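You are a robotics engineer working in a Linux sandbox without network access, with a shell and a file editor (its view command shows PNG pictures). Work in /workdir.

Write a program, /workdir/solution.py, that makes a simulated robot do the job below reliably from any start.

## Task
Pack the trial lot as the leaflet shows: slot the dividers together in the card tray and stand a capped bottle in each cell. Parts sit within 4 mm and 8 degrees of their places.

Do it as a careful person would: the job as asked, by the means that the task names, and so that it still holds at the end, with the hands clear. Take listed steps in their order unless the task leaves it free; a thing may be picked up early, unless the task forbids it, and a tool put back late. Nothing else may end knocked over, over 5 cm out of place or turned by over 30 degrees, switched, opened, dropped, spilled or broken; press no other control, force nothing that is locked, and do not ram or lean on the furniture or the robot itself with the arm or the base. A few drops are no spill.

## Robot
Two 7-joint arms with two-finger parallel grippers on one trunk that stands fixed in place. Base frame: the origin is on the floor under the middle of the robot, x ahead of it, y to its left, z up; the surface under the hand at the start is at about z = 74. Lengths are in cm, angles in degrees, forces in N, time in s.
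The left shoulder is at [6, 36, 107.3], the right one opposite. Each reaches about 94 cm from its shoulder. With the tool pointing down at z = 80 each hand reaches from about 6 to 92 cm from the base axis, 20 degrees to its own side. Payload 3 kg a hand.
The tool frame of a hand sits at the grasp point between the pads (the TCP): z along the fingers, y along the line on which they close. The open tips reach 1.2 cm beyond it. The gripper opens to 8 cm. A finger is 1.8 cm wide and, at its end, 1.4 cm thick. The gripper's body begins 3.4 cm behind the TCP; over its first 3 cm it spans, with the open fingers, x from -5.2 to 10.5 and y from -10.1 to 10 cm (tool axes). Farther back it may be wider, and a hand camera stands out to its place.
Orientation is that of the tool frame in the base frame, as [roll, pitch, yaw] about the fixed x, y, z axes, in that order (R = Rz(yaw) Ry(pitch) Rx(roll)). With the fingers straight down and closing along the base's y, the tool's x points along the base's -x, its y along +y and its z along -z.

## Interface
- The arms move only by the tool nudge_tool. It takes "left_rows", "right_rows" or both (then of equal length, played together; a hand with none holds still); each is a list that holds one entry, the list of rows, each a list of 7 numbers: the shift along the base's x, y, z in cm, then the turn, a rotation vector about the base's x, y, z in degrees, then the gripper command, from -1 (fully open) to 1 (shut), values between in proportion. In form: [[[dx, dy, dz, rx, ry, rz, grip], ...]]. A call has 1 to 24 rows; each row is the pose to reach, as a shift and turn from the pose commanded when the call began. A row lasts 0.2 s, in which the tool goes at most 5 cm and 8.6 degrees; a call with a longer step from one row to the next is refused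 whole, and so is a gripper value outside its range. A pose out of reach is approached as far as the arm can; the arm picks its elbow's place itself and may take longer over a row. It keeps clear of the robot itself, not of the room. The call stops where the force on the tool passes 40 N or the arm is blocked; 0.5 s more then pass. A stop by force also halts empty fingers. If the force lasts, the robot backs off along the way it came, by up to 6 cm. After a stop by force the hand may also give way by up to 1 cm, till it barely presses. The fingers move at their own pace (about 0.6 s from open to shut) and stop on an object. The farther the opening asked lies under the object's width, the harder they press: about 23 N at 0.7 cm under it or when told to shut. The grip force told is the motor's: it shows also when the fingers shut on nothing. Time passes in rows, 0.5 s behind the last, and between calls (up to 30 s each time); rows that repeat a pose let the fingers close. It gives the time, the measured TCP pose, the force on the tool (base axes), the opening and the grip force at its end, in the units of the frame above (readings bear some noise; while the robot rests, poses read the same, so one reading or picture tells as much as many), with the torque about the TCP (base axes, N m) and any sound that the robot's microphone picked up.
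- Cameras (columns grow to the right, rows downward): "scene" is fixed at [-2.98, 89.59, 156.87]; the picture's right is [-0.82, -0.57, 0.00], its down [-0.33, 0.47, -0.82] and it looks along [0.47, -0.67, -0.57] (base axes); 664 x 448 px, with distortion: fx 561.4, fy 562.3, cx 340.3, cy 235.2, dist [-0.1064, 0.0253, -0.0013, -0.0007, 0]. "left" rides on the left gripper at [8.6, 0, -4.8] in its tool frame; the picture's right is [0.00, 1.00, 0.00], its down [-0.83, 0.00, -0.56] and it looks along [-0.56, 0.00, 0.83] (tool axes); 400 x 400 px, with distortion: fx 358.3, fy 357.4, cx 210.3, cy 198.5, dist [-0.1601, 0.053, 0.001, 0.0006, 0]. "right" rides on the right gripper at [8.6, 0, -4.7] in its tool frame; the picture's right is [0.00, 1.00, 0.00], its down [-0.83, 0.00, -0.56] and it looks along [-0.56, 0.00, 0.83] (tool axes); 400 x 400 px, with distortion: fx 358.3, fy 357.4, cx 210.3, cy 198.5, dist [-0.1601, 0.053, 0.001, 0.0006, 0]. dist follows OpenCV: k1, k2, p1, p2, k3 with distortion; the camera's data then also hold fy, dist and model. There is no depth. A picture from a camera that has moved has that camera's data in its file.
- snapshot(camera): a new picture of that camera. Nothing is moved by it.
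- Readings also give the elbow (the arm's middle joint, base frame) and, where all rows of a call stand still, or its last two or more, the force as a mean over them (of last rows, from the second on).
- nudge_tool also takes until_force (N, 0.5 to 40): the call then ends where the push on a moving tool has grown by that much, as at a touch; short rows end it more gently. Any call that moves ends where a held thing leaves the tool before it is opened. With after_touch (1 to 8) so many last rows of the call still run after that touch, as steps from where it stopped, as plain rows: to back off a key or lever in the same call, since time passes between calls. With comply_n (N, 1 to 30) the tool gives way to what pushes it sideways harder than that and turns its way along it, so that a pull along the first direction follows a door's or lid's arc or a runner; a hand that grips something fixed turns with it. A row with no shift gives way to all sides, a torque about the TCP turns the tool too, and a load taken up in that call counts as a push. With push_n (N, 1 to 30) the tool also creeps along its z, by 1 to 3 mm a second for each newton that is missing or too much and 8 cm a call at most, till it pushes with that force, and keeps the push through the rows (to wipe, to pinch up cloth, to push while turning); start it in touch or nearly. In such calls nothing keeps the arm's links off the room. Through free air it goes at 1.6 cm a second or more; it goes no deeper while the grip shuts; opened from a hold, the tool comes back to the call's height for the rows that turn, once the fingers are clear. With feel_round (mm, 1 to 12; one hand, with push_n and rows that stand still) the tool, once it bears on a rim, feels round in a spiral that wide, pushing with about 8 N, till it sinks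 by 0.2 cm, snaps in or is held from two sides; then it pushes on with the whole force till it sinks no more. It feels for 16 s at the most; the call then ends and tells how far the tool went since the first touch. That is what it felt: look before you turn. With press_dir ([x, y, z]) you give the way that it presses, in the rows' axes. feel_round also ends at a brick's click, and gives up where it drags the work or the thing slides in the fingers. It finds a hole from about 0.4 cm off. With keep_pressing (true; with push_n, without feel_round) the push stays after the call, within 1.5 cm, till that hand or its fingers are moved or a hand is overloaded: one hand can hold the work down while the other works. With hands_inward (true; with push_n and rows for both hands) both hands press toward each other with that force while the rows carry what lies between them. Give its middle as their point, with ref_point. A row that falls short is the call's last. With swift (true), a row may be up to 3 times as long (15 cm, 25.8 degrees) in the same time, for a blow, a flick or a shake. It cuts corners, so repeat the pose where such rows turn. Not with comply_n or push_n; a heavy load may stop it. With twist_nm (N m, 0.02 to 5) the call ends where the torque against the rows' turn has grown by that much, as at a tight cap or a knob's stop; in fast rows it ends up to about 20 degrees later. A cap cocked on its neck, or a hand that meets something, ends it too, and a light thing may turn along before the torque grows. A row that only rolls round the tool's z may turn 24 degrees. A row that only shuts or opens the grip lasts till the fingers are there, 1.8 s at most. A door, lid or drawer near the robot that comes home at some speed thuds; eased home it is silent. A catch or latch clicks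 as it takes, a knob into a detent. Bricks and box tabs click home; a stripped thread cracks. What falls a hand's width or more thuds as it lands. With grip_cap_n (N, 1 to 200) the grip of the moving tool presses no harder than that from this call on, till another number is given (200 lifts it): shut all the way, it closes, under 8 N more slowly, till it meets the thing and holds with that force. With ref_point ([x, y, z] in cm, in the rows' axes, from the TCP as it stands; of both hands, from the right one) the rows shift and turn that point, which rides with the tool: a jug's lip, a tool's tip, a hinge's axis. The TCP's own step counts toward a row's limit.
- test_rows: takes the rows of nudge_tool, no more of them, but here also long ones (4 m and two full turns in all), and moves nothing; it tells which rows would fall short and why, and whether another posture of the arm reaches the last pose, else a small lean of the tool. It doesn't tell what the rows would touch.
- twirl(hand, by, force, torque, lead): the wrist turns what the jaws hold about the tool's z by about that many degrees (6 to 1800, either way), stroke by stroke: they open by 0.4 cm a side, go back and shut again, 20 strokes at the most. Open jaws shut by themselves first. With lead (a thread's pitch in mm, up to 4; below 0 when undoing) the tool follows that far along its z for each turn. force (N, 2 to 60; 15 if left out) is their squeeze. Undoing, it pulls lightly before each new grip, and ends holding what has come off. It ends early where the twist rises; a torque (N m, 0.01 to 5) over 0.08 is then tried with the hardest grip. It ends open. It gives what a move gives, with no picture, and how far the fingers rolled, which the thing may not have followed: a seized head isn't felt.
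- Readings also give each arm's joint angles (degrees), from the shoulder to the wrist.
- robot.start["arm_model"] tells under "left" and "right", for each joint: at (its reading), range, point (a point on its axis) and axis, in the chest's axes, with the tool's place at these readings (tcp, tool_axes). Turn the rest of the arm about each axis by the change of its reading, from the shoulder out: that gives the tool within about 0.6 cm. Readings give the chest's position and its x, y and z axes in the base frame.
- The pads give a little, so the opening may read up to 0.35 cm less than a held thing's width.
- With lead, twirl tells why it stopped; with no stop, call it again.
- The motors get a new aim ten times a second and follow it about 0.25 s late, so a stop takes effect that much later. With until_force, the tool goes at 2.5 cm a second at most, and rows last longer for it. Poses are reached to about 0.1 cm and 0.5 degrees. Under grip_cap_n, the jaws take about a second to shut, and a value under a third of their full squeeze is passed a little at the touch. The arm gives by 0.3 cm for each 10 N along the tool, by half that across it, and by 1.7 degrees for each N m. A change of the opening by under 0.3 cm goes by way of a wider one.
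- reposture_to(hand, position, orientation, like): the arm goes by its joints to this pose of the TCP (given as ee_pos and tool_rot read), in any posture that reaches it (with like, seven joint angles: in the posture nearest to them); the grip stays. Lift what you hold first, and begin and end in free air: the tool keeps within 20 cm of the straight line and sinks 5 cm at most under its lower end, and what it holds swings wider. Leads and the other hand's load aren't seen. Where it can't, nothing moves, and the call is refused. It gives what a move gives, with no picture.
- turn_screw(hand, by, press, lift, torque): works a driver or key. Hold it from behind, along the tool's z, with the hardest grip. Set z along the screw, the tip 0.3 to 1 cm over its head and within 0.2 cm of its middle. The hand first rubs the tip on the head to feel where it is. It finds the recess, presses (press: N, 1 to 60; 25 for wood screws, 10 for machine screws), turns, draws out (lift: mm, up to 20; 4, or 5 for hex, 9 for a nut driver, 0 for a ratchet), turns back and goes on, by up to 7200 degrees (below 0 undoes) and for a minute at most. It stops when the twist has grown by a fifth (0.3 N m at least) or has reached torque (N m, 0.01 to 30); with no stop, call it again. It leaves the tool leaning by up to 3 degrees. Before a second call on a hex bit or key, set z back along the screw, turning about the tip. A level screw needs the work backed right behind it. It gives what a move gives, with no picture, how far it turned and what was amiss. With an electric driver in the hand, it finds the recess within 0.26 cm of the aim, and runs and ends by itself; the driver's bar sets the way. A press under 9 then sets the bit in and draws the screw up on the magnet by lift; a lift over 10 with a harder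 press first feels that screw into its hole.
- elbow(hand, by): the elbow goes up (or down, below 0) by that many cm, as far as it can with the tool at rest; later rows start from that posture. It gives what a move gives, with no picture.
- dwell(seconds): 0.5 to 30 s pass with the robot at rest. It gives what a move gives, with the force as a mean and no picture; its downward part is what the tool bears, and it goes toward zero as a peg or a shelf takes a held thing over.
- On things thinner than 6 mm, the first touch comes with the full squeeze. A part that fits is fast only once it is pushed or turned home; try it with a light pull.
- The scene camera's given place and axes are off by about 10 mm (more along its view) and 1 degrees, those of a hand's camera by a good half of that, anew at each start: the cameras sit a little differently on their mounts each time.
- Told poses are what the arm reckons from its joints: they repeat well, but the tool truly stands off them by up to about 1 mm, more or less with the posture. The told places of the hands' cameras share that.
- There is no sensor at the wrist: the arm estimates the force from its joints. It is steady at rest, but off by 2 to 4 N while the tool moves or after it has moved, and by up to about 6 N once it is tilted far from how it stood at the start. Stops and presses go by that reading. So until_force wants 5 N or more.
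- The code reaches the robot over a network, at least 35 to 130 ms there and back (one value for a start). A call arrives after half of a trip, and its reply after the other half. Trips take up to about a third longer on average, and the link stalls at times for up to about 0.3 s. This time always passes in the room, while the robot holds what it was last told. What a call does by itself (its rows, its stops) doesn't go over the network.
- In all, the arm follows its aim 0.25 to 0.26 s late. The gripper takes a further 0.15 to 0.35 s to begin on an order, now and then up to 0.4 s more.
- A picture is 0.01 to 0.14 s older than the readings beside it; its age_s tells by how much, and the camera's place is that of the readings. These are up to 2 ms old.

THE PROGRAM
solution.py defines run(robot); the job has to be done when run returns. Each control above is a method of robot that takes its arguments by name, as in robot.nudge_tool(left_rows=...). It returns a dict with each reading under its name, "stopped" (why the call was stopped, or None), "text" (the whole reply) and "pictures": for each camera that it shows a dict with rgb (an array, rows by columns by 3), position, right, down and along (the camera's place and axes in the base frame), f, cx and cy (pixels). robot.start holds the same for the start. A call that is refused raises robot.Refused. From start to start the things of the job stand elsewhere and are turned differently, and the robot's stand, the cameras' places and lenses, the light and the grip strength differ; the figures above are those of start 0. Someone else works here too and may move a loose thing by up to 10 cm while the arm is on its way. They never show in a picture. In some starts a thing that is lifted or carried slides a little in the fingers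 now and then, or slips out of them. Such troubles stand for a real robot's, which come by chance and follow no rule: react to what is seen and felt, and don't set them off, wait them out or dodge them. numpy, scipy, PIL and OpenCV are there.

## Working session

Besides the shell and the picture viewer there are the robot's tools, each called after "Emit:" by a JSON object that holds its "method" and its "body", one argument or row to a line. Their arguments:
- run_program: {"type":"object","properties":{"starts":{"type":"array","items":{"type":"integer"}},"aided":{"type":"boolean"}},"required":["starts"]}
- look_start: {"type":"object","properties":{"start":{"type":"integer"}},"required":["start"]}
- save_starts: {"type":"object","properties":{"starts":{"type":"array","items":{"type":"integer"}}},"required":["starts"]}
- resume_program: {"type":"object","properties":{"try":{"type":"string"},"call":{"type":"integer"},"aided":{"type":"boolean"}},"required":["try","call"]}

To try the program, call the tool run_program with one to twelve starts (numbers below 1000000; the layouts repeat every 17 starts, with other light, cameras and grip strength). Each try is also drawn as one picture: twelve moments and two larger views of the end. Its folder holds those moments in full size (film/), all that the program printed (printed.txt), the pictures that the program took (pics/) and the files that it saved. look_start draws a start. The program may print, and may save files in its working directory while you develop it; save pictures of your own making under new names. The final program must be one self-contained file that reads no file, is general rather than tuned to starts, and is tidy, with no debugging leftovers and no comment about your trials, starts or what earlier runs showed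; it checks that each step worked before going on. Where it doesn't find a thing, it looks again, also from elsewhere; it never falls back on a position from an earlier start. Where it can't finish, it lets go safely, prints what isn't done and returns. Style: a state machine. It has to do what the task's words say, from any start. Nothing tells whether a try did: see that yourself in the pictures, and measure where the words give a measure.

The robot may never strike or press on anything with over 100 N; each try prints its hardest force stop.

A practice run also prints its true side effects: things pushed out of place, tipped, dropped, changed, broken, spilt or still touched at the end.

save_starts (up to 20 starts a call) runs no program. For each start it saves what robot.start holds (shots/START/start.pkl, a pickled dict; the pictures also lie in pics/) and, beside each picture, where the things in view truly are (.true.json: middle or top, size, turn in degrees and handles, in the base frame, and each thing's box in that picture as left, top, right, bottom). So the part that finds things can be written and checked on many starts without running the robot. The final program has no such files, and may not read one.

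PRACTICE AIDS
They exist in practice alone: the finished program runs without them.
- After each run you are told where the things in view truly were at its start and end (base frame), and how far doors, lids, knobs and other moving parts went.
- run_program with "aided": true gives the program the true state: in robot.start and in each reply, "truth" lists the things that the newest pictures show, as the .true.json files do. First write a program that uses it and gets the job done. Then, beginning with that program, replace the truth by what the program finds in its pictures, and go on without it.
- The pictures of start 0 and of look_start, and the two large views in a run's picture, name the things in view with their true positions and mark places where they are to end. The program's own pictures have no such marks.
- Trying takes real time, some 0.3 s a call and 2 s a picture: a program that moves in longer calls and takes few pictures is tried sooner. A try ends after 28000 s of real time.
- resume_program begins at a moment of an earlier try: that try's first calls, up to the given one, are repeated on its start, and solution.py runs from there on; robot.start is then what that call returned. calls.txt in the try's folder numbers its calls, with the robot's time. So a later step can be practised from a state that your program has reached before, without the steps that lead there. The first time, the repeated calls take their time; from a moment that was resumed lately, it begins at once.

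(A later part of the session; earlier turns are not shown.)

View /workdir/tmp/ev19_0.png

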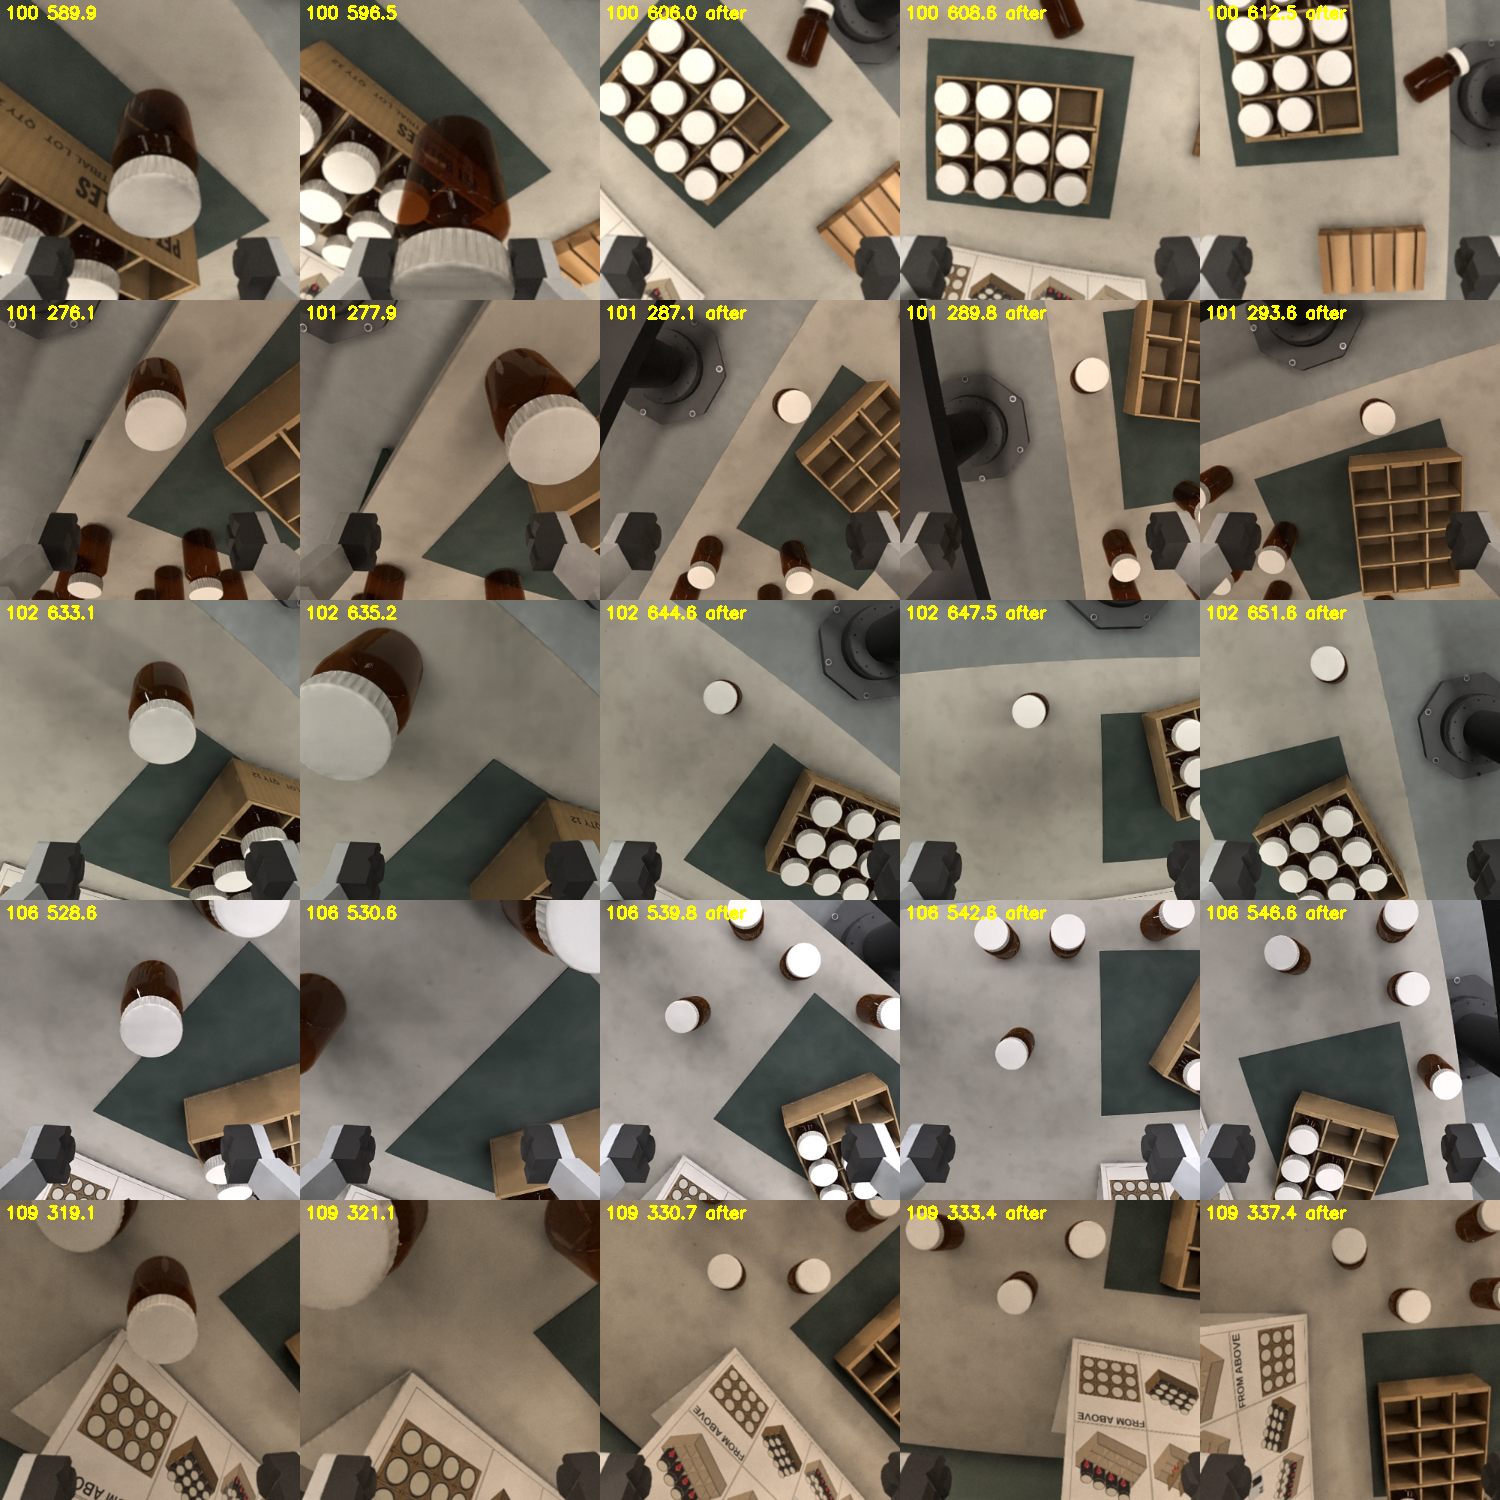

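View /workdir/tmp/ev19_1.png

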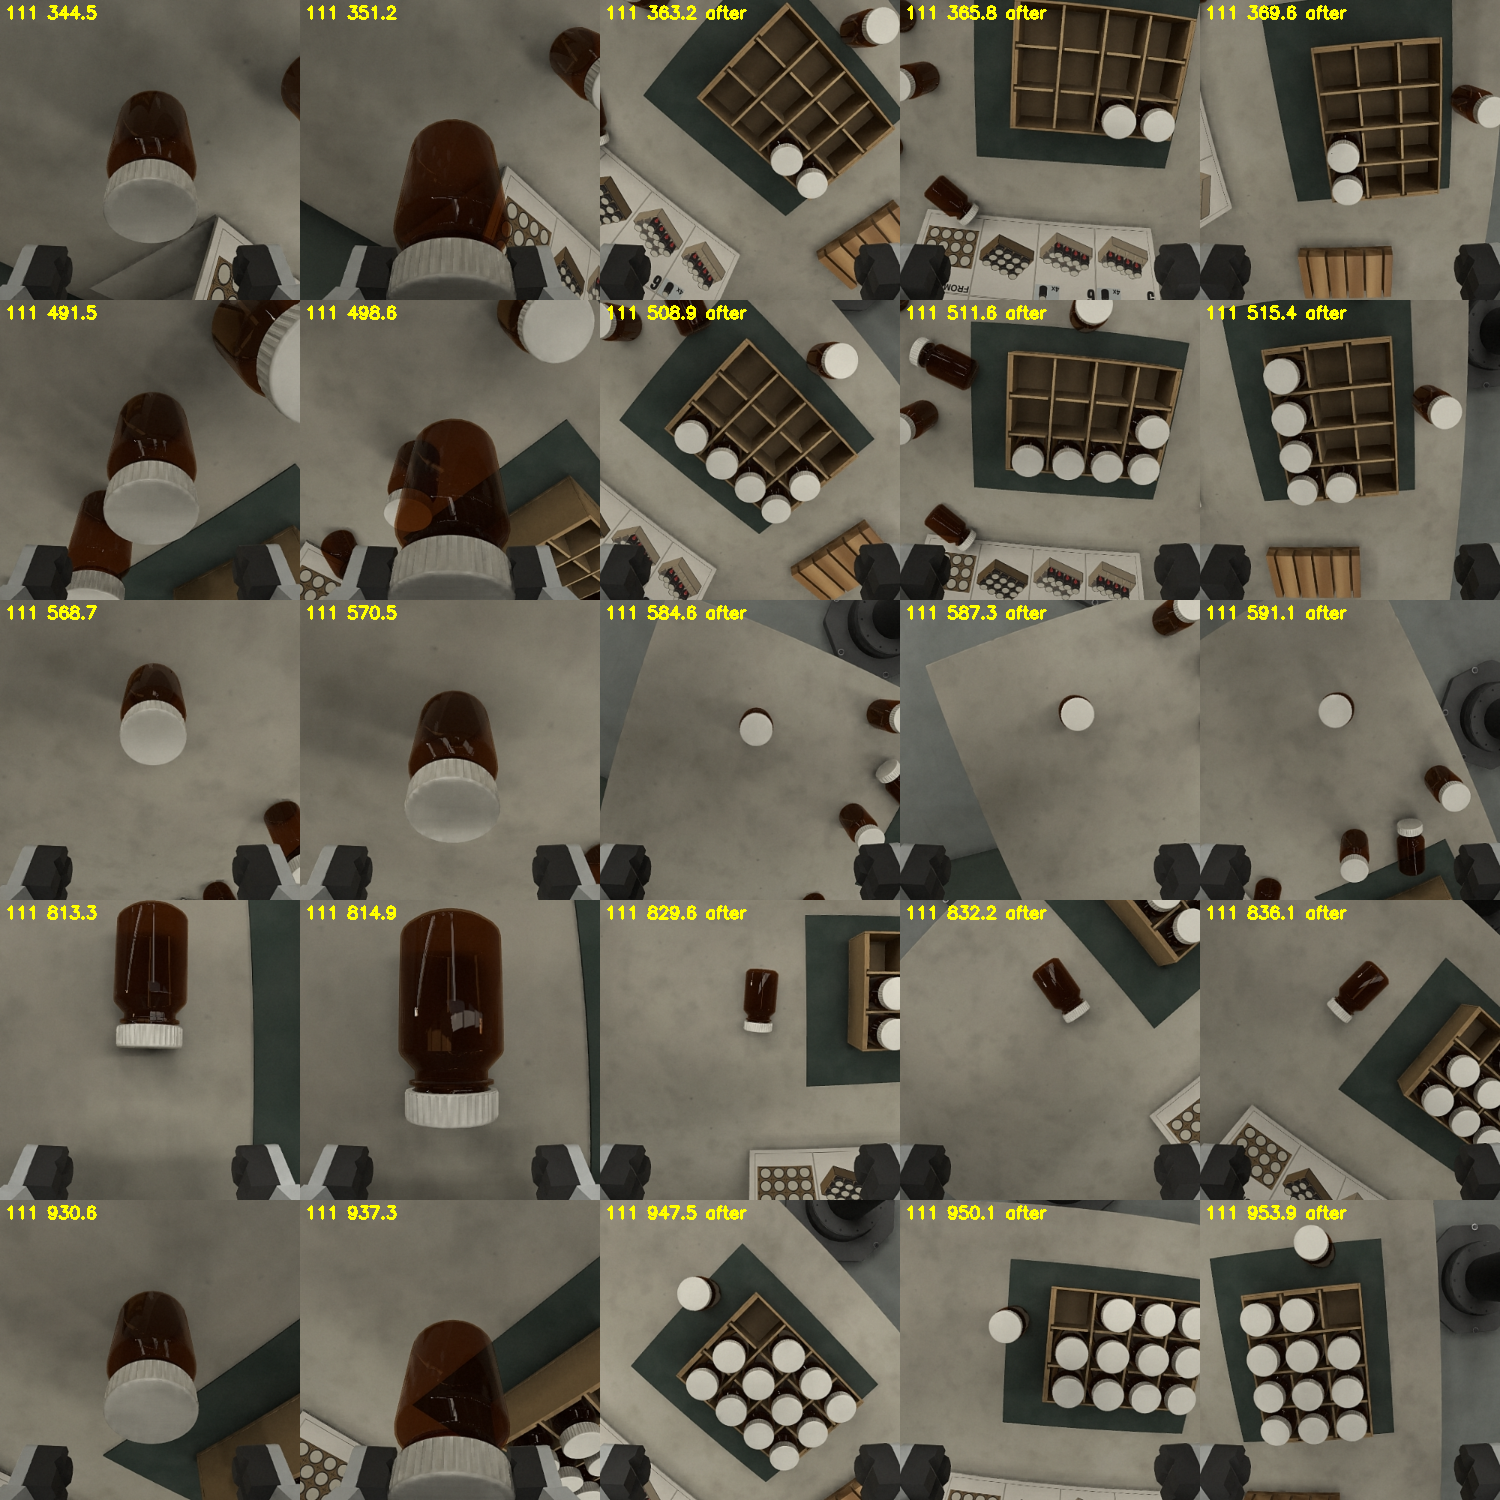

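View /workdir/tmp/ev19_2.png

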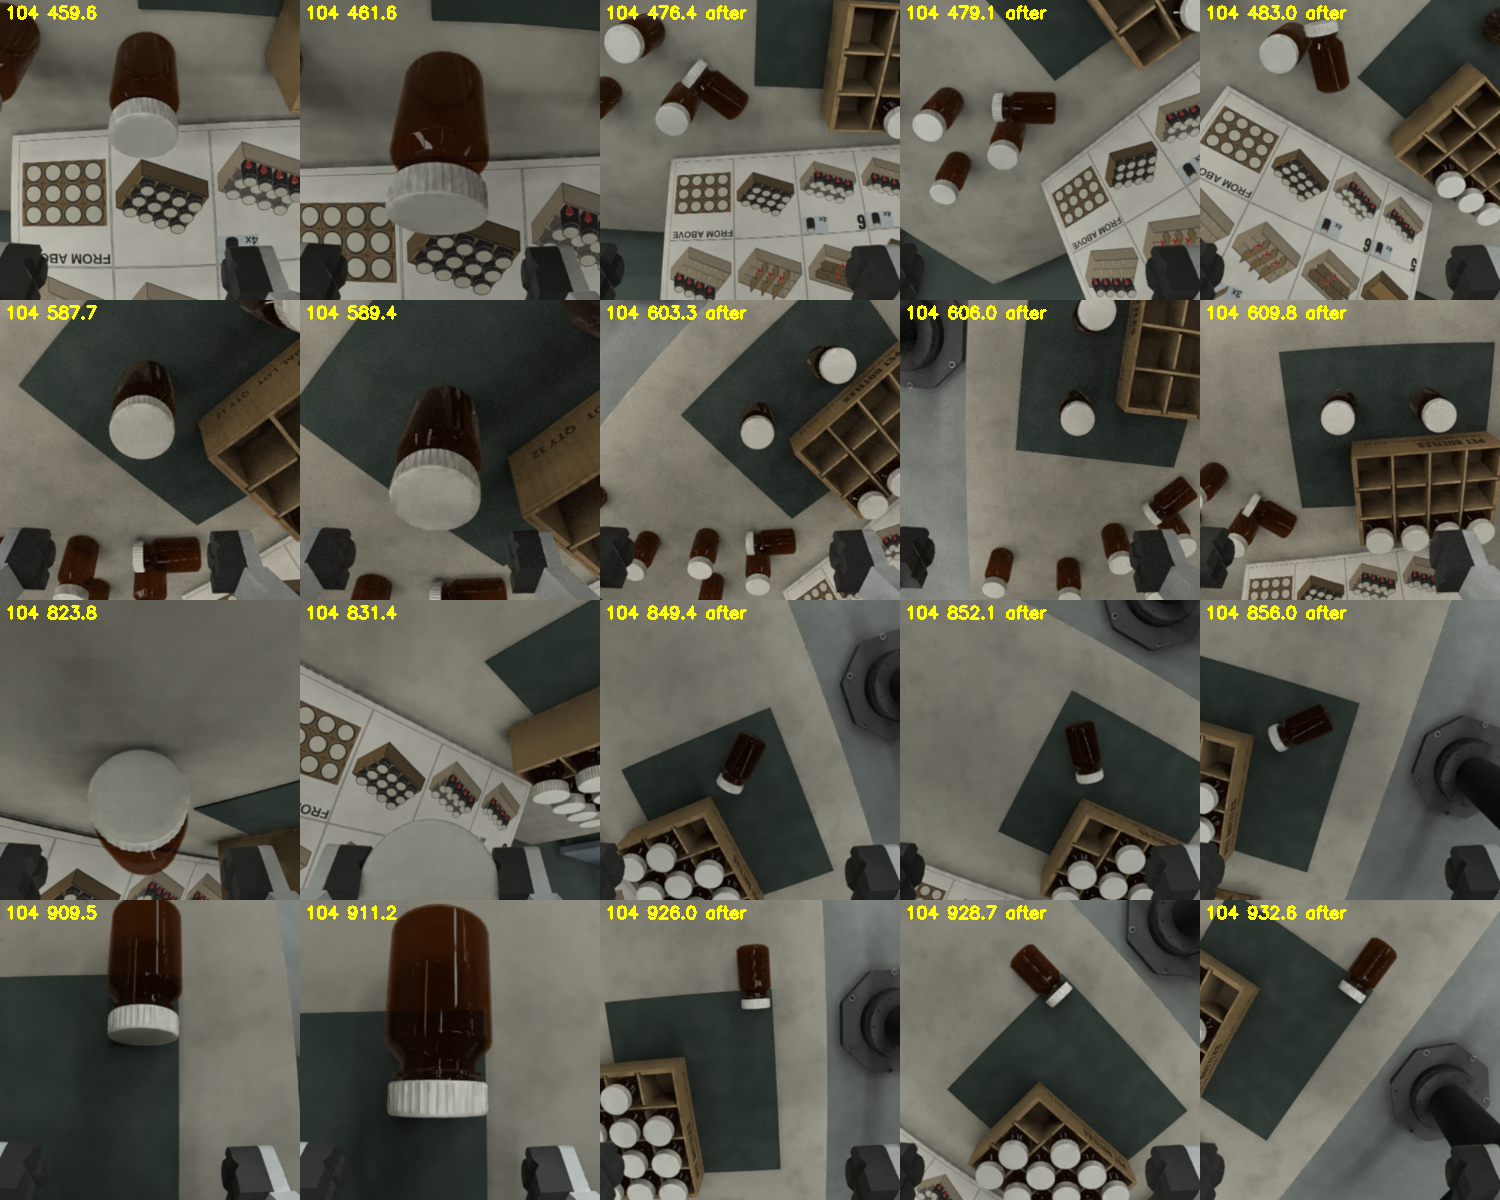

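Emit:
{"method": "run_program", "body": {
  "starts": [112,113,114,115,116,117,118,119,120,121,122,123],
  "aided": false
}}

```text
start 112: the program ran to its end; ended at 831 s after 528 calls; force stops 0; side effects: none; picture: runs/020_start112/film.png
truly, at the start (base frame, cm): card tray middle [63.0, 6.4, 77.4], turned 93.0 degrees; short divider middle [47.5, 30.8, 77.7], turned -63.0 degrees; short divider middle [50.7, 32.4, 77.7], turned -63.0 degrees; short divider middle [53.9, 34.1, 77.7], turned -63.0 degrees; long divider middle [57.1, 35.7, 77.7], turned -63.0 degrees; long divider middle [60.4, 37.3, 77.7], turned -63.0 degrees; capped bottle middle [40.1, 14.3, 78.4], turned -120.0 degrees; capped bottle middle [55.0, -23.8, 78.4], turned 132.0 degrees; capped bottle middle [45.6, -23.2, 78.4], turned 32.0 degrees; capped bottle middle [77.1, -4.1, 78.4], turned -77.0 degrees; capped bottle middle [65.1, -19.2, 78.4], turned -22.0 degrees; capped bottle middle [48.7, -0.2, 78.6], turned -76.0 degrees; capped bottle middle [54.7, -13.1, 78.5], turned 91.0 degrees; capped bottle middle [89.0, -18.4, 78.4], turned 101.0 degrees; capped bottle middle [64.1, -29.9, 78.4], turned 94.0 degrees; capped bottle middle [44.9, -13.2, 78.4], turned 68.0 degrees
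truly, at the end (base frame, cm): card tray middle [63.3, 6.4, 77.4], turned 94.0 degrees; short divider middle [63.7, 1.2, 77.5], turned 4.0 degrees; short divider middle [63.3, 6.4, 77.5], turned 4.0 degrees; short divider middle [63.0, 11.6, 77.5], turned 4.0 degrees; long divider middle [60.7, 6.2, 77.5], turned -86.0 degrees; long divider middle [65.9, 6.6, 77.5], turned -86.0 degrees; capped bottle middle [57.7, 13.8, 79.0], turned -120.0 degrees; capped bottle middle [63.9, -1.4, 79.0], turned 131.0 degrees; capped bottle middle [63.2, 9.1, 79.0], turned 33.0 degrees; capped bottle middle [58.7, -1.8, 79.0], turned -106.0 degrees; capped bottle middle [58.3, 3.5, 79.0], turned 83.0 degrees; capped bottle middle [62.9, 14.1, 79.0], turned -53.0 degrees; capped bottle middle [63.6, 3.9, 79.0], turned 92.0 degrees; capped bottle middle [68.1, 14.6, 79.0], turned 102.0 degrees; capped bottle middle [68.8, 4.3, 79.0], turned 117.0 degrees; capped bottle middle [58.0, 8.7, 79.0], turned 69.0 degrees
The five dividers and twelve bottles are in the tray.

start 113: the program ran to its end; ended at 720 s after 451 calls; force stops 0; side effects: none; picture: runs/020_start113/film.png
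truly, at the start (base frame, cm): card tray middle [59.8, 17.2, 77.4], turned 15.0 degrees; short divider middle [54.6, 46.7, 77.7], turned -126.0 degrees; short divider middle [57.5, 44.6, 77.7], turned -126.0 degrees; short divider middle [60.4, 42.5, 77.7], turned -126.0 degrees; long divider middle [63.3, 40.3, 77.7], turned -126.0 degrees; long divider middle [66.2, 38.2, 77.7], turned -126.0 degrees; capped bottle middle [79.9, 1.0, 78.4], turned -177.0 degrees; capped bottle middle [62.4, -23.3, 78.4], turned 21.0 degrees; capped bottle middle [44.7, -15.0, 78.4], turned 124.0 degrees; capped bottle middle [58.8, -1.6, 78.6], turned -18.0 degrees; capped bottle middle [48.8, -35.7, 78.4], turned 87.0 degrees; capped bottle middle [47.1, -4.3, 78.4], turned 164.0 degrees; capped bottle middle [60.0, -37.3, 78.4], turned 10.0 degrees; capped bottle middle [77.4, -15.0, 78.4], turned -167.0 degrees; capped bottle middle [85.6, -21.1, 78.4], turned 59.0 degrees; capped bottle middle [67.2, -5.2, 78.6], turned -24.0 degrees
truly, at the end (base frame, cm): card tray middle [60.0, 17.3, 77.4], turned 14.0 degrees; short divider middle [54.9, 16.1, 77.5], turned 103.0 degrees; short divider middle [60.0, 17.4, 77.5], turned -76.0 degrees; short divider middle [65.1, 18.7, 77.5], turned -77.0 degrees; long divider middle [59.4, 19.9, 77.5], turned -166.0 degrees; long divider middle [60.6, 14.8, 77.5], turned -166.0 degrees; capped bottle middle [61.5, 23.0, 79.0], turned -177.0 degrees; capped bottle middle [62.7, 18.1, 79.0], turned 49.0 degrees; capped bottle middle [51.3, 20.7, 79.0], turned 124.0 degrees; capped bottle middle [67.7, 19.2, 79.0], turned 4.0 degrees; capped bottle middle [53.6, 10.5, 79.0], turned 110.0 degrees; capped bottle middle [52.4, 15.5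, 79.0], turned 164.0 degrees; capped bottle middle [58.8, 11.8, 79.0], turned 32.0 degrees; capped bottle middle [63.8, 13.1, 79.0], turned -145.0 degrees; capped bottle middle [56.3, 21.9, 79.0], turned 81.0 degrees; capped bottle middle [69.0, 14.1, 79.0], turned -1.0 degrees
The five dividers and twelve bottles are in the tray.

start 114: the program ran to its end; ended at 740 s after 488 calls; force stops 0; side effects: none; picture: runs/020_start114/film.png
truly, at the start (base frame, cm): card tray middle [60.2, 6.9, 77.4], turned -177.0 degrees; short divider middle [57.5, 32.8, 77.7], turned -74.0 degrees; short divider middle [61.0, 33.8, 77.7], turned -74.0 degrees; short divider middle [64.5, 34.8, 77.7], turned -74.0 degrees; long divider middle [67.9, 35.7, 77.7], turned -74.0 degrees; long divider middle [71.4, 36.7, 77.7], turned -74.0 degrees; capped bottle middle [49.1, -15.7, 78.4], turned 103.0 degrees; capped bottle middle [53.5, -41.4, 78.4], turned -160.0 degrees; capped bottle middle [42.7, -45.7, 78.4], turned 47.0 degrees; capped bottle middle [58.2, -15.9, 78.4], turned -14.0 degrees; capped bottle middle [67.6, -23.7, 78.4], turned -5.0 degrees; capped bottle middle [51.4, -27.6, 78.4], turned 20.0 degrees; capped bottle middle [86.1, -18.5, 78.4], turned -116.0 degrees; capped bottle middle [61.9, -38.3, 78.4], turned 15.0 degrees; capped bottle middle [40.1, -23.0, 78.4], turned -34.0 degrees; capped bottle middle [76.3, -27.5, 78.4], turned -32.0 degrees
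truly, at the end (base frame, cm): card tray middle [60.5, 7.1, 77.4], turned -176.0 degrees; short divider middle [55.4, 6.7, 77.5], turned -86.0 degrees; short divider middle [60.6, 7.1, 77.5], turned -86.0 degrees; short divider middle [65.9, 7.4, 77.5], turned -86.0 degrees; long divider middle [60.4, 9.7, 77.5], turned 3.0 degrees; long divider middle [60.7, 4.5, 77.5], turned 4.0 degrees; capped bottle middle [58.4, 1.8, 79.0], turned 104.0 degrees; capped bottle middle [58.0, 7.0, 79.0], turned -129.0 degrees; capped bottle middle [52.8, 6.7, 79.0], turned 92.0 degrees; capped bottle middle [63.0, 12.6, 79.0], turned -13.0 degrees; capped bottle middle [68.8, 2.4, 79.0], turned -5.0 degrees; capped bottle middle [57.8, 12.2, 79.0], turned 43.0 degrees; capped bottle middle [53.0, 1.5, 79.0], turned -174.0 degrees; capped bottle middle [63.6, 2.1, 79.0], turned 38.0 degrees; capped bottle middle [52.5, 11.8, 79.0], turned -34.0 degrees; capped bottle middle [68.5, 7.6, 79.0], turned -8.0 degrees
The five dividers and twelve bottles are in the tray.

start 115: the program ran to its end; ended at 668 s after 430 calls; force stops 0; side effects: none; picture: runs/020_start115/film.png
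truly, at the start (base frame, cm): card tray middle [45.0, -3.3, 77.4], turned -7.0 degrees; short divider middle [41.9, 26.0, 77.7], turned -70.0 degrees; short divider middle [45.3, 27.2, 77.7], turned -70.0 degrees; short divider middle [48.7, 28.5, 77.7], turned -70.0 degrees; long divider middle [52.1, 29.7, 77.7], turned -70.0 degrees; long divider middle [55.4, 31.0, 77.7], turned -70.0 degrees; capped bottle middle [52.6, -17.5, 78.6], turned 150.0 degrees; capped bottle middle [43.5, -17.7, 78.6], turned -90.0 degrees; capped bottle middle [54.7, -33.4, 78.4], turned -147.0 degrees; capped bottle middle [70.4, -29.2, 78.4], turned 133.0 degrees; capped bottle middle [54.1, -45.3, 78.4], turned 159.0 degrees; capped bottle middle [33.2, -25.4, 78.4], turned -1.0 degrees; capped bottle middle [68.3, -5.3, 78.4], turned 68.0 degrees; capped bottle middle [66.9, -46.0, 78.4], turned -8.0 degrees; capped bottle middle [36.7, -34.5, 78.4], turned -15.0 degrees; capped bottle middle [65.8, 3.7, 78.4], turned -12.0 degrees
truly, at the end (base frame, cm): card tray middle [44.9, -3.5, 77.4], turned -7.0 degrees; short divider middle [39.7, -2.9, 77.5], turned -97.0 degrees; short divider middle [44.9, -3.5, 77.5], turned -97.0 degrees; short divider middle [50.2, -4.2, 77.5], turned -97.0 degrees; long divider middle [45.3, -0.9, 77.5], turned -7.0 degrees; long divider middle [44.7, -6.1, 77.5], turned -7.0 degrees; capped bottle middle [43.1, 2.0, 79.0], turned 150.0 degrees; capped bottle middle [37.2, -2.5, 79.0], turned -90.0 degrees; capped bottle middle [42.5, -3.1, 79.0], turned -147.0 degrees; capped bottle middle [47.7, -3.7, 79.0], turned 133.0 degrees; capped bottle middle [41.8, -8.4, 79.0], turned -178.0 degrees; capped bottle middle [37.8, 2.5, 79.0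], turned 22.0 degrees; capped bottle middle [52.7, -4.6, 79.0], turned 45.0 degrees; capped bottle middle [47.0, -8.9, 79.0], turned 15.0 degrees; capped bottle middle [52.2, -9.7, 79.0], turned 7.0 degrees; capped bottle middle [53.4, 0.6, 79.0], turned -13.0 degrees
The five dividers and twelve bottles are in the tray.

start 116: the program ran to its end; ended at 691 s after 422 calls; force stops 0; side effects: none; picture: runs/020_start116/film.png
truly, at the start (base frame, cm): card tray middle [58.9, -2.7, 77.4], turned -97.0 degrees; short divider middle [45.4, 25.2, 77.7], turned -54.0 degrees; short divider middle [48.4, 27.3, 77.7], turned -54.0 degrees; short divider middle [51.3, 29.4, 77.7], turned -54.0 degrees; long divider middle [54.2, 31.4, 77.7], turned -54.0 degrees; long divider middle [57.1, 33.5, 77.7], turned -54.0 degrees; capped bottle middle [40.2, -11.0, 78.4], turned -148.0 degrees; capped bottle middle [62.2, -26.8, 78.4], turned 64.0 degrees; capped bottle middle [45.0, -36.1, 78.4], turned 127.0 degrees; capped bottle middle [73.2, -54.3, 78.4], turned 73.0 degrees; capped bottle middle [45.8, -53.7, 78.4], turned 122.0 degrees; capped bottle middle [56.6, -37.4, 78.4], turned -179.0 degrees; capped bottle middle [75.9, -0.7, 78.4], turned 67.0 degrees; capped bottle middle [43.3, -19.6, 78.4], turned -29.0 degrees; capped bottle middle [53.8, -28.7, 78.4], turned 75.0 degrees; capped bottle middle [76.2, -8.7, 78.4], turned -169.0 degrees
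truly, at the end (base frame, cm): card tray middle [59.0, -2.7, 77.4], turned -97.0 degrees; short divider middle [58.4, -7.8, 77.5], turned -6.0 degrees; short divider middle [59.0, -2.6, 77.5], turned -6.0 degrees; short divider middle [59.6, 2.6, 77.5], turned -7.0 degrees; long divider middle [56.4, -2.3, 77.5], turned -97.0 degrees; long divider middle [61.6, -2.9, 77.5], turned -97.0 degrees; capped bottle middle [54.8, 5.7, 79.0], turned -125.0 degrees; capped bottle middle [59.3, -0.1, 79.0], turned 65.0 degrees; capped bottle middle [63.9, -5.7, 79.0], turned 95.0 degrees; capped bottle middle [58.1, -10.3, 79.0], turned -156.0 degrees; capped bottle middle [60.0, 5.0, 79.0], turned 67.0 degrees; capped bottle middle [58.8, -5.1, 79.0], turned 75.0 degrees; capped bottle middle [65.0, 4.6, 79.0], turned -102.0 degrees; capped bottle middle [63.3, -10.9, 79.0], turned -137.0 degrees; capped bottle middle [64.6, -0.5, 79.0], turned 115.0 degrees
The five dividers and twelve bottles are in the tray.

start 117: the program ran to its end; ended at 653 s after 424 calls; force stops 0; side effects: none; picture: runs/020_start117/film.png
truly, at the start (base frame, cm): card tray middle [64.0, -10.0, 77.4], turned -90.0 degrees; short divider middle [48.8, 24.6, 77.7], turned -92.0 degrees; short divider middle [52.4, 24.5, 77.7], turned -92.0 degrees; short divider middle [56.0, 24.3, 77.7], turned -92.0 degrees; long divider middle [59.6, 24.2, 77.7], turned -92.0 degrees; long divider middle [63.2, 24.1, 77.7], turned -92.0 degrees; capped bottle middle [50.7, -9.9, 78.6], turned 23.0 degrees; capped bottle middle [49.4, -44.6, 78.4], turned -120.0 degrees; capped bottle middle [53.6, -30.9, 78.4], turned -172.0 degrees; capped bottle middle [79.0, 0.8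, 78.5], turned -118.0 degrees; capped bottle middle [46.2, -32.5, 78.4], turned 167.0 degrees; capped bottle middle [65.9, -60.6, 78.4], turned -35.0 degrees; capped bottle middle [60.6, -36.9, 78.4], turned -173.0 degrees; capped bottle middle [87.5, -34.9, 78.4], turned -35.0 degrees; capped bottle middle [67.4, -29.1, 78.4], turned -118.0 degrees; capped bottle middle [51.1, -23.7, 78.6], turned -73.0 degrees
truly, at the end (base frame, cm): card tray middle [64.4, -10.0, 77.4], turned -90.0 degrees; short divider middle [64.5, -15.2, 77.5], turned -180.0 degrees; short divider middle [64.4, -10.0, 77.5], turned 0.0 degrees; short divider middle [64.5, -4.8, 77.5], turned 0.0 degrees; long divider middle [61.8, -10.0, 77.5], turned -90.0 degrees; long divider middle [67.1, -10.0, 77.5], turned -90.0 degrees; capped bottle middle [59.2, -2.1, 79.0], turned 23.0 degrees; capped bottle middle [64.6, -7.4, 79.0], turned -98.0 degrees; capped bottle middle [59.3, -17.8, 79.0], turned 166.0 degrees; capped bottle middle [64.5, -2.3, 79.0], turned -119.0 degrees; capped bottle middle [59.2, -12.6, 79.0], turned -170.0 degrees; capped bottle middle [69.7, -17.7, 79.0], turned -36.0 degrees; capped bottle middle [64.5, -12.6, 79.0], turned -150.0 degrees; capped bottle middle [64.6, -17.7, 79.0], turned -12.0 degrees; capped bottle middle [69.8, -12.5, 79.0], turned -118.0 degrees; capped bottle middle [59.2, -7.4, 79.0], turned -73.0 degrees
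The five dividers and twelve bottles are in the tray.

start 118: the program ran to its end; ended at 697 s after 427 calls; force stops 0; side effects: none; picture: runs/020_start118/film.png
truly, at the start (base frame, cm): card tray middle [59.4, 10.9, 77.4], turned -13.0 degrees; short divider middle [49.2, 38.3, 77.7], turned -75.0 degrees; short divider middle [52.7, 39.2, 77.7], turned -75.0 degrees; short divider middle [56.2, 40.2, 77.7], turned -75.0 degrees; long divider middle [59.7, 41.1, 77.7], turned -75.0 degrees; long divider middle [63.1, 42.0, 77.7], turned -75.0 degrees; capped bottle middle [43.8, -25.4, 78.4], turned 120.0 degrees; capped bottle middle [58.8, -28.4, 78.4], turned -130.0 degrees; capped bottle middle [70.3, -34.1, 78.4], turned -15.0 degrees; capped bottle middle [39.0, 7.0, 78.4], turned 38.0 degrees; capped bottle middle [42.8, -40.1, 78.4], turned 144.0 degrees; capped bottle middle [67.4, -15.6, 78.4], turned -154.0 degrees; capped bottle middle [56.2, -9.6, 78.6], turned 162.0 degrees; capped bottle middle [43.4, -16.5, 78.4], turned 134.0 degrees; capped bottle middle [78.0, -31.2, 78.4], turned -78.0 degrees; capped bottle middle [57.8, -19.7, 78.4], turned -26.0 degrees
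truly, at the end (base frame, cm): card tray middle [59.9, 10.8, 77.4], turned -12.0 degrees; short divider middle [54.8, 11.9, 77.5], turned -102.0 degrees; short divider middle [60.0, 10.9, 77.5], turned -102.0 degrees; short divider middle [65.0, 9.7, 77.5], turned -102.0 degrees; long divider middle [59.4, 8.3, 77.5], turned -12.0 degrees; long divider middle [60.5, 13.4, 77.5], turned -12.0 degrees; capped bottle middle [51.2, 7.5, 79.0], turned 120.0 degrees; capped bottle middle [58.7, 16.5, 79.0], turned -130.0 degrees; capped bottle middle [61.5, 5.2, 79.0], turned -15.0 degrees; capped bottle middle [68.8, 14.2, 79.0], turned 39.0 degrees; capped bottle middle [52.2, 12.6, 79.0], turned 167.0 degrees; capped bottle middle [62.6, 10.3, 79.0], turned -154.0 degrees; capped bottle middle [66.6, 4.0, 79.0], turned 163.0 degrees; capped bottle middle [53.6, 17.7, 79.0], turned 134.0 degrees; capped bottle middle [63.6, 15.5, 79.0], turned -78.0 degrees; capped bottle middle [57.4, 11.4, 79.0], turned -25.0 degrees
The five dividers and twelve bottles are in the tray.

start 119: the program ran to its end; ended at 729 s after 467 calls; force stops 0; side effects: none; picture: runs/020_start119/film.png
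truly, at the start (base frame, cm): card tray middle [55.8, -2.1, 77.4], turned -76.0 degrees; short divider middle [54.3, 34.0, 77.7], turned -125.0 degrees; short divider middle [57.2, 32.0, 77.7], turned -125.0 degrees; short divider middle [60.2, 29.9, 77.7], turned -125.0 degrees; long divider middle [63.1, 27.8, 77.7], turned -125.0 degrees; long divider middle [66.1, 25.7, 77.7], turned -125.0 degrees; capped bottle middle [68.7, -28.7, 78.4], turned -97.0 degrees; capped bottle middle [49.2, -25.3, 78.4], turned -100.0 degrees; capped bottle middle [50.8, -42.1, 78.4], turned -82.0 degrees; capped bottle middle [58.8, -54.7, 78.4], turned 163.0 degrees; capped bottle middle [61.6, -37.2, 78.4], turned 2.0 degrees; capped bottle middle [69.5, -51.9, 78.4], turned 97.0 degrees; capped bottle middle [73.9, -14.4, 78.6], turned 38.0 degrees; capped bottle middle [86.3, -50.4, 78.4], turned 153.0 degrees; capped bottle middle [75.5, -32.3, 78.4], turned -9.0 degrees; capped bottle middle [83.5, -35.9, 78.4], turned -80.0 degrees
truly, at the end (base frame, cm): card tray middle [56.0, -2.0, 77.4], turned -76.0 degrees; short divider middle [54.7, 3.1, 77.5], turned -166.0 degrees; short divider middle [56.0, -2.0, 77.5], turned -166.0 degrees; short divider middle [57.2, -7.1, 77.5], turned -167.0 degrees; long divider middle [53.5, -2.6, 77.5], turned -76.0 degrees; long divider middle [58.6, -1.3, 77.5], turned -76.0 degrees
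The five dividers and twelve bottles are in the tray.

start 120: the program ran to its end; ended at 660 s after 426 calls; force stops 0; side effects: none; picture: runs/020_start120/film.png
truly, at the start (base frame, cm): card tray middle [62.9, 11.4, 77.4], turned -90.0 degrees; short divider middle [50.8, 37.6, 77.7], turned -80.0 degrees; short divider middle [54.4, 38.3, 77.7], turned -80.0 degrees; short divider middle [57.9, 38.9, 77.7], turned -80.0 degrees; long divider middle [61.5, 39.5, 77.7], turned -80.0 degrees; long divider middle [65.0, 40.1, 77.7], turned -80.0 degrees; capped bottle middle [48.5, 18.2, 78.5], turned -148.0 degrees; capped bottle middle [61.7, -12.3, 78.4], turned -23.0 degrees; capped bottle middle [51.3, -35.1, 78.4], turned 139.0 degrees; capped bottle middle [47.5, -3.9, 78.4], turned 158.0 degrees; capped bottle middle [85.7, -23.8, 78.4], turned -116.0 degrees; capped bottle middle [65.2, -25.8, 78.4], turned -66.0 degrees; capped bottle middle [68.4, -37.4, 78.4], turned -100.0 degrees; capped bottle middle [53.2, -15.5, 78.4], turned -84.0 degrees; capped bottle middle [73.1, -23.3, 78.4], turned 35.0 degrees; capped bottle middle [80.5, 4.7, 78.4], turned -84.0 degrees
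truly, at the end (base frame, cm): card tray middle [63.2, 11.4, 77.4], turned -89.0 degrees; short divider middle [63.3, 6.2, 77.5], turned 1.0 degrees; short divider middle [63.2, 11.4, 77.5], turned 1.0 degrees; short divider middle [63.1, 16.6, 77.5], turned 0.0 degrees; long divider middle [60.6, 11.4, 77.5], turned -89.0 degrees; long divider middle [65.9, 11.4, 77.5], turned -89.0 degrees; capped bottle middle [57.9, 19.2, 79.0], turned -148.0 degrees; capped bottle middle [58.1, 8.7, 79.0], turned -23.0 degrees; capped bottle middle [58.1, 3.6, 79.0], turned 162.0 degrees; capped bottle middle [68.4, 19.2, 79.0], turned -179.0 degrees; capped bottle middle [68.5, 14.2, 79.0], turned -94.0 degrees; capped bottle middle [63.4, 3.6, 79.0], turned -66.0 degrees; capped bottle middle [63.4, 8.8, 79.0], turned -77.0 degrees; capped bottle middle [58.0, 14.1, 79.0], turned -83.0 degrees; capped bottle middle [63.3, 14.1, 79.0], turned 35.0 degrees; capped bottle middle [63.1, 19.2, 79.0], turned -84.0 degrees
The five dividers and twelve bottles are in the tray.

start 121: the program ran to its end; ended at 752 s after 486 calls; force stops 0; side effects: none; picture: runs/020_start121/film.png
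truly, at the start (base frame, cm): card tray middle [80.8, 5.2, 77.4], turned -89.0 degrees; short divider middle [63.8, 30.9, 77.7], turned -82.0 degrees; short divider middle [67.3, 31.4, 77.7], turned -82.0 degrees; short divider middle [70.9, 31.9, 77.7], turned -82.0 degrees; long divider middle [74.5, 32.4, 77.7], turned -82.0 degrees; long divider middle [78.0, 32.9, 77.7], turned -82.0 degrees; capped bottle middle [86.4, -15.4, 78.4], turned 55.0 degrees; capped bottle middle [54.1, -39.1, 78.4], turned 151.0 degrees; capped bottle middle [74.7, -30.5, 78.4], turned -26.0 degrees; capped bottle middle [52.4, -11.1, 78.4], turned 164.0 degrees; capped bottle middle [83.4, -38.4, 78.4], turned 142.0 degrees; capped bottle middle [65.0, -48.4, 78.4], turned -88.0 degrees; capped bottle middle [63.9, -7.1, 78.6], turned -103.0 degrees; capped bottle middle [73.3, -22.8, 78.4], turned 75.0 degrees; capped bottle middle [67.4, -39.8, 78.4], turned 146.0 degrees; capped bottle middle [64.2, 5.3, 78.6], turned -20.0 degrees
truly, at the end (base frame, cm): card tray middle [78.0, 5.1, 77.4], turned -88.0 degrees; short divider middle [78.2, -0.1, 77.5], turned -178.0 degrees; short divider middle [78.0, 5.1, 77.5], turned 1.0 degrees; short divider middle [77.9, 10.3, 77.5], turned 2.0 degrees; long divider middle [75.4, 5.1, 77.5], turned -88.0 degrees; long divider middle [80.7, 5.2, 77.5], turned -88.0 degrees; capped bottle middle [72.7, 12.9, 79.0], turned 78.0 degrees; capped bottle middle [83.4, 2.7, 79.0], turned 174.0 degrees; capped bottle middle [72.9, 2.5, 79.0], turned -26.0 degrees; capped bottle middle [83.1, 13.0, 79.0], turned -174.0 degrees; capped bottle middle [78.3, 2.6, 79.0], turned 164.0 degrees; capped bottle middle [83.6, -2.5, 79.0], turned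 -66.0 degrees; capped bottle middle [78.0, 7.8, 79.0], turned -103.0 degrees; capped bottle middle [73.1, -2.8, 79.0], turned 76.0 degrees; capped bottle middle [72.8, 7.7, 79.0], turned 169.0 degrees; capped bottle middle [77.9, 13.0, 79.0], turned -19.0 degrees
The five dividers and twelve bottles are in the tray.

start 122: the program ran to its end; ended at 749 s after 486 calls; force stops 0; side effects: none; picture: runs/020_start122/film.png
truly, at the start (base frame, cm): card tray middle [78.4, 2.6, 77.4], turned -178.0 degrees; short divider middle [69.6, 23.5, 77.7], turned -88.0 degrees; short divider middle [73.2, 23.6, 77.7], turned -88.0 degrees; short divider middle [76.8, 23.7, 77.7], turned -88.0 degrees; long divider middle [80.4, 23.9, 77.7], turned -88.0 degrees; long divider middle [84.0, 24.0, 77.7], turned -88.0 degrees; capped bottle middle [56.9, 7.5, 78.6], turned 17.0 degrees; capped bottle middle [52.8, -55.9, 78.4], turned 167.0 degrees; capped bottle middle [60.9, -21.7, 78.6], turned -155.0 degrees; capped bottle middle [69.2, -39.1, 78.4], turned -139.0 degrees; capped bottle middle [90.3, -47.6, 78.4], turned -75.0 degrees; capped bottle middle [55.9, -29.4, 78.4], turned 152.0 degrees; capped bottle middle [74.0, -12.5, 78.6], turned 179.0 degrees; capped bottle middle [59.4, -9.6, 78.6], turned -162.0 degrees; capped bottle middle [73.9, -23.2, 78.5], turned 10.0 degrees; capped bottle middle [80.7, -31.9, 78.4], turned -83.0 degrees
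truly, at the end (base frame, cm): card tray middle [75.0, 4.1, 77.4], turned -179.0 degrees; short divider middle [69.9, 3.9, 77.5], turned -89.0 degrees; short divider middle [75.2, 4.1, 77.5], turned -89.0 degrees; short divider middle [80.4, 4.2, 77.5], turned -88.0 degrees; long divider middle [75.0, 6.7, 77.5], turned 1.0 degrees; long divider middle [75.2, 1.5, 77.5], turned 1.0 degrees; capped bottle middle [77.7, 9.3, 79.0], turned 17.0 degrees; capped bottle middle [67.3, 9.2, 79.0], turned -148.0 degrees; capped bottle middle [82.8, 9.4, 79.0], turned -133.0 degrees; capped bottle middle [67.4, -1.3, 79.0], turned -116.0 degrees; capped bottle middle [83.1, -0.9, 79.0], turned -30.0 degrees; capped bottle middle [83.0, 4.2, 79.0], turned 174.0 degrees; capped bottle middle [72.6, 9.4, 79.0], turned 179.0 degrees; capped bottle middle [77.8, 4.2, 79.0], turned -162.0 degrees; capped bottle middle [72.7, 4.1, 79.0], turned 11.0 degrees; capped bottle middle [78.0, -1.0, 79.0], turned -60.0 degrees
The five dividers and twelve bottles are in the tray.

start 123: the program ran to its end; ended at 742 s after 461 calls; force stops 0; side effects: none; picture: runs/020_start123/film.png
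truly, at the start (base frame, cm): card tray middle [51.7, 0.5, 77.4], turned -120.0 degrees; short divider middle [34.2, 28.3, 77.7], turned -83.0 degrees; short divider middle [37.8, 28.8, 77.7], turned -83.0 degrees; short divider middle [41.3, 29.2, 77.7], turned -83.0 degrees; long divider middle [44.9, 29.7, 77.7], turned -83.0 degrees; long divider middle [48.5, 30.1, 77.7], turned -83.0 degrees; capped bottle middle [40.8, -55.2, 78.4], turned -88.0 degrees; capped bottle middle [43.9, -25.2, 78.4], turned -134.0 degrees; capped bottle middle [33.8, -35.2, 78.4], turned -71.0 degrees; capped bottle middle [32.0, -12.5, 78.4], turned 161.0 degrees; capped bottle middle [62.4, -32.1, 78.4], turned 61.0 degrees; capped bottle middle [34.2, -25.9, 78.4], turned -169.0 degrees; capped bottle middle [53.8, -18.4, 78.6], turned 9.0 degrees; capped bottle middle [63.9, -47.3, 78.4], turned 134.0 degrees; capped bottle middle [54.9, -40.0, 78.4], turned -111.0 degrees; capped bottle middle [35.2, -44.0, 78.4], turned -55.0 degrees
truly, at the end (base frame, cm): card tray middle [51.6, 0.5, 77.4], turned -120.0 degrees; short divider middle [48.9, -4.1, 77.5], turned -30.0 degrees; short divider middle [51.6, 0.5, 77.5], turned -29.0 degrees; short divider middle [54.2, 5.0, 77.5], turned -30.0 degrees; long divider middle [49.2, 1.8, 77.5], turned -120.0 degrees; long divider middle [53.8, -0.8, 77.5], turned -120.0 degrees; capped bottle middle [43.1, -3.7, 79.0], turned -65.0 degrees; capped bottle middle [47.7, -6.3, 79.0], turned -157.0 degrees; capped bottle middle [48.3, 5.2, 79.0], turned -71.0 degrees; capped bottle middle [50.9, 9.9, 79.0], turned -154.0 degrees; capped bottle middle [60.0, 4.6, 79.0], turned 61.0 degrees; capped bottle middle [45.7, 0.8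, 79.0], turned -169.0 degrees; capped bottle middle [52.9, 2.7, 79.0], turned -13.0 degrees; capped bottle middle [57.5, 0.1, 79.0], turned 134.0 degrees; capped bottle middle [54.9, -4.3, 79.0], turned -110.0 degrees; capped bottle middle [50.3, -1.7, 79.0], turned -32.0 degrees
The five dividers and twelve bottles are in the tray.
```

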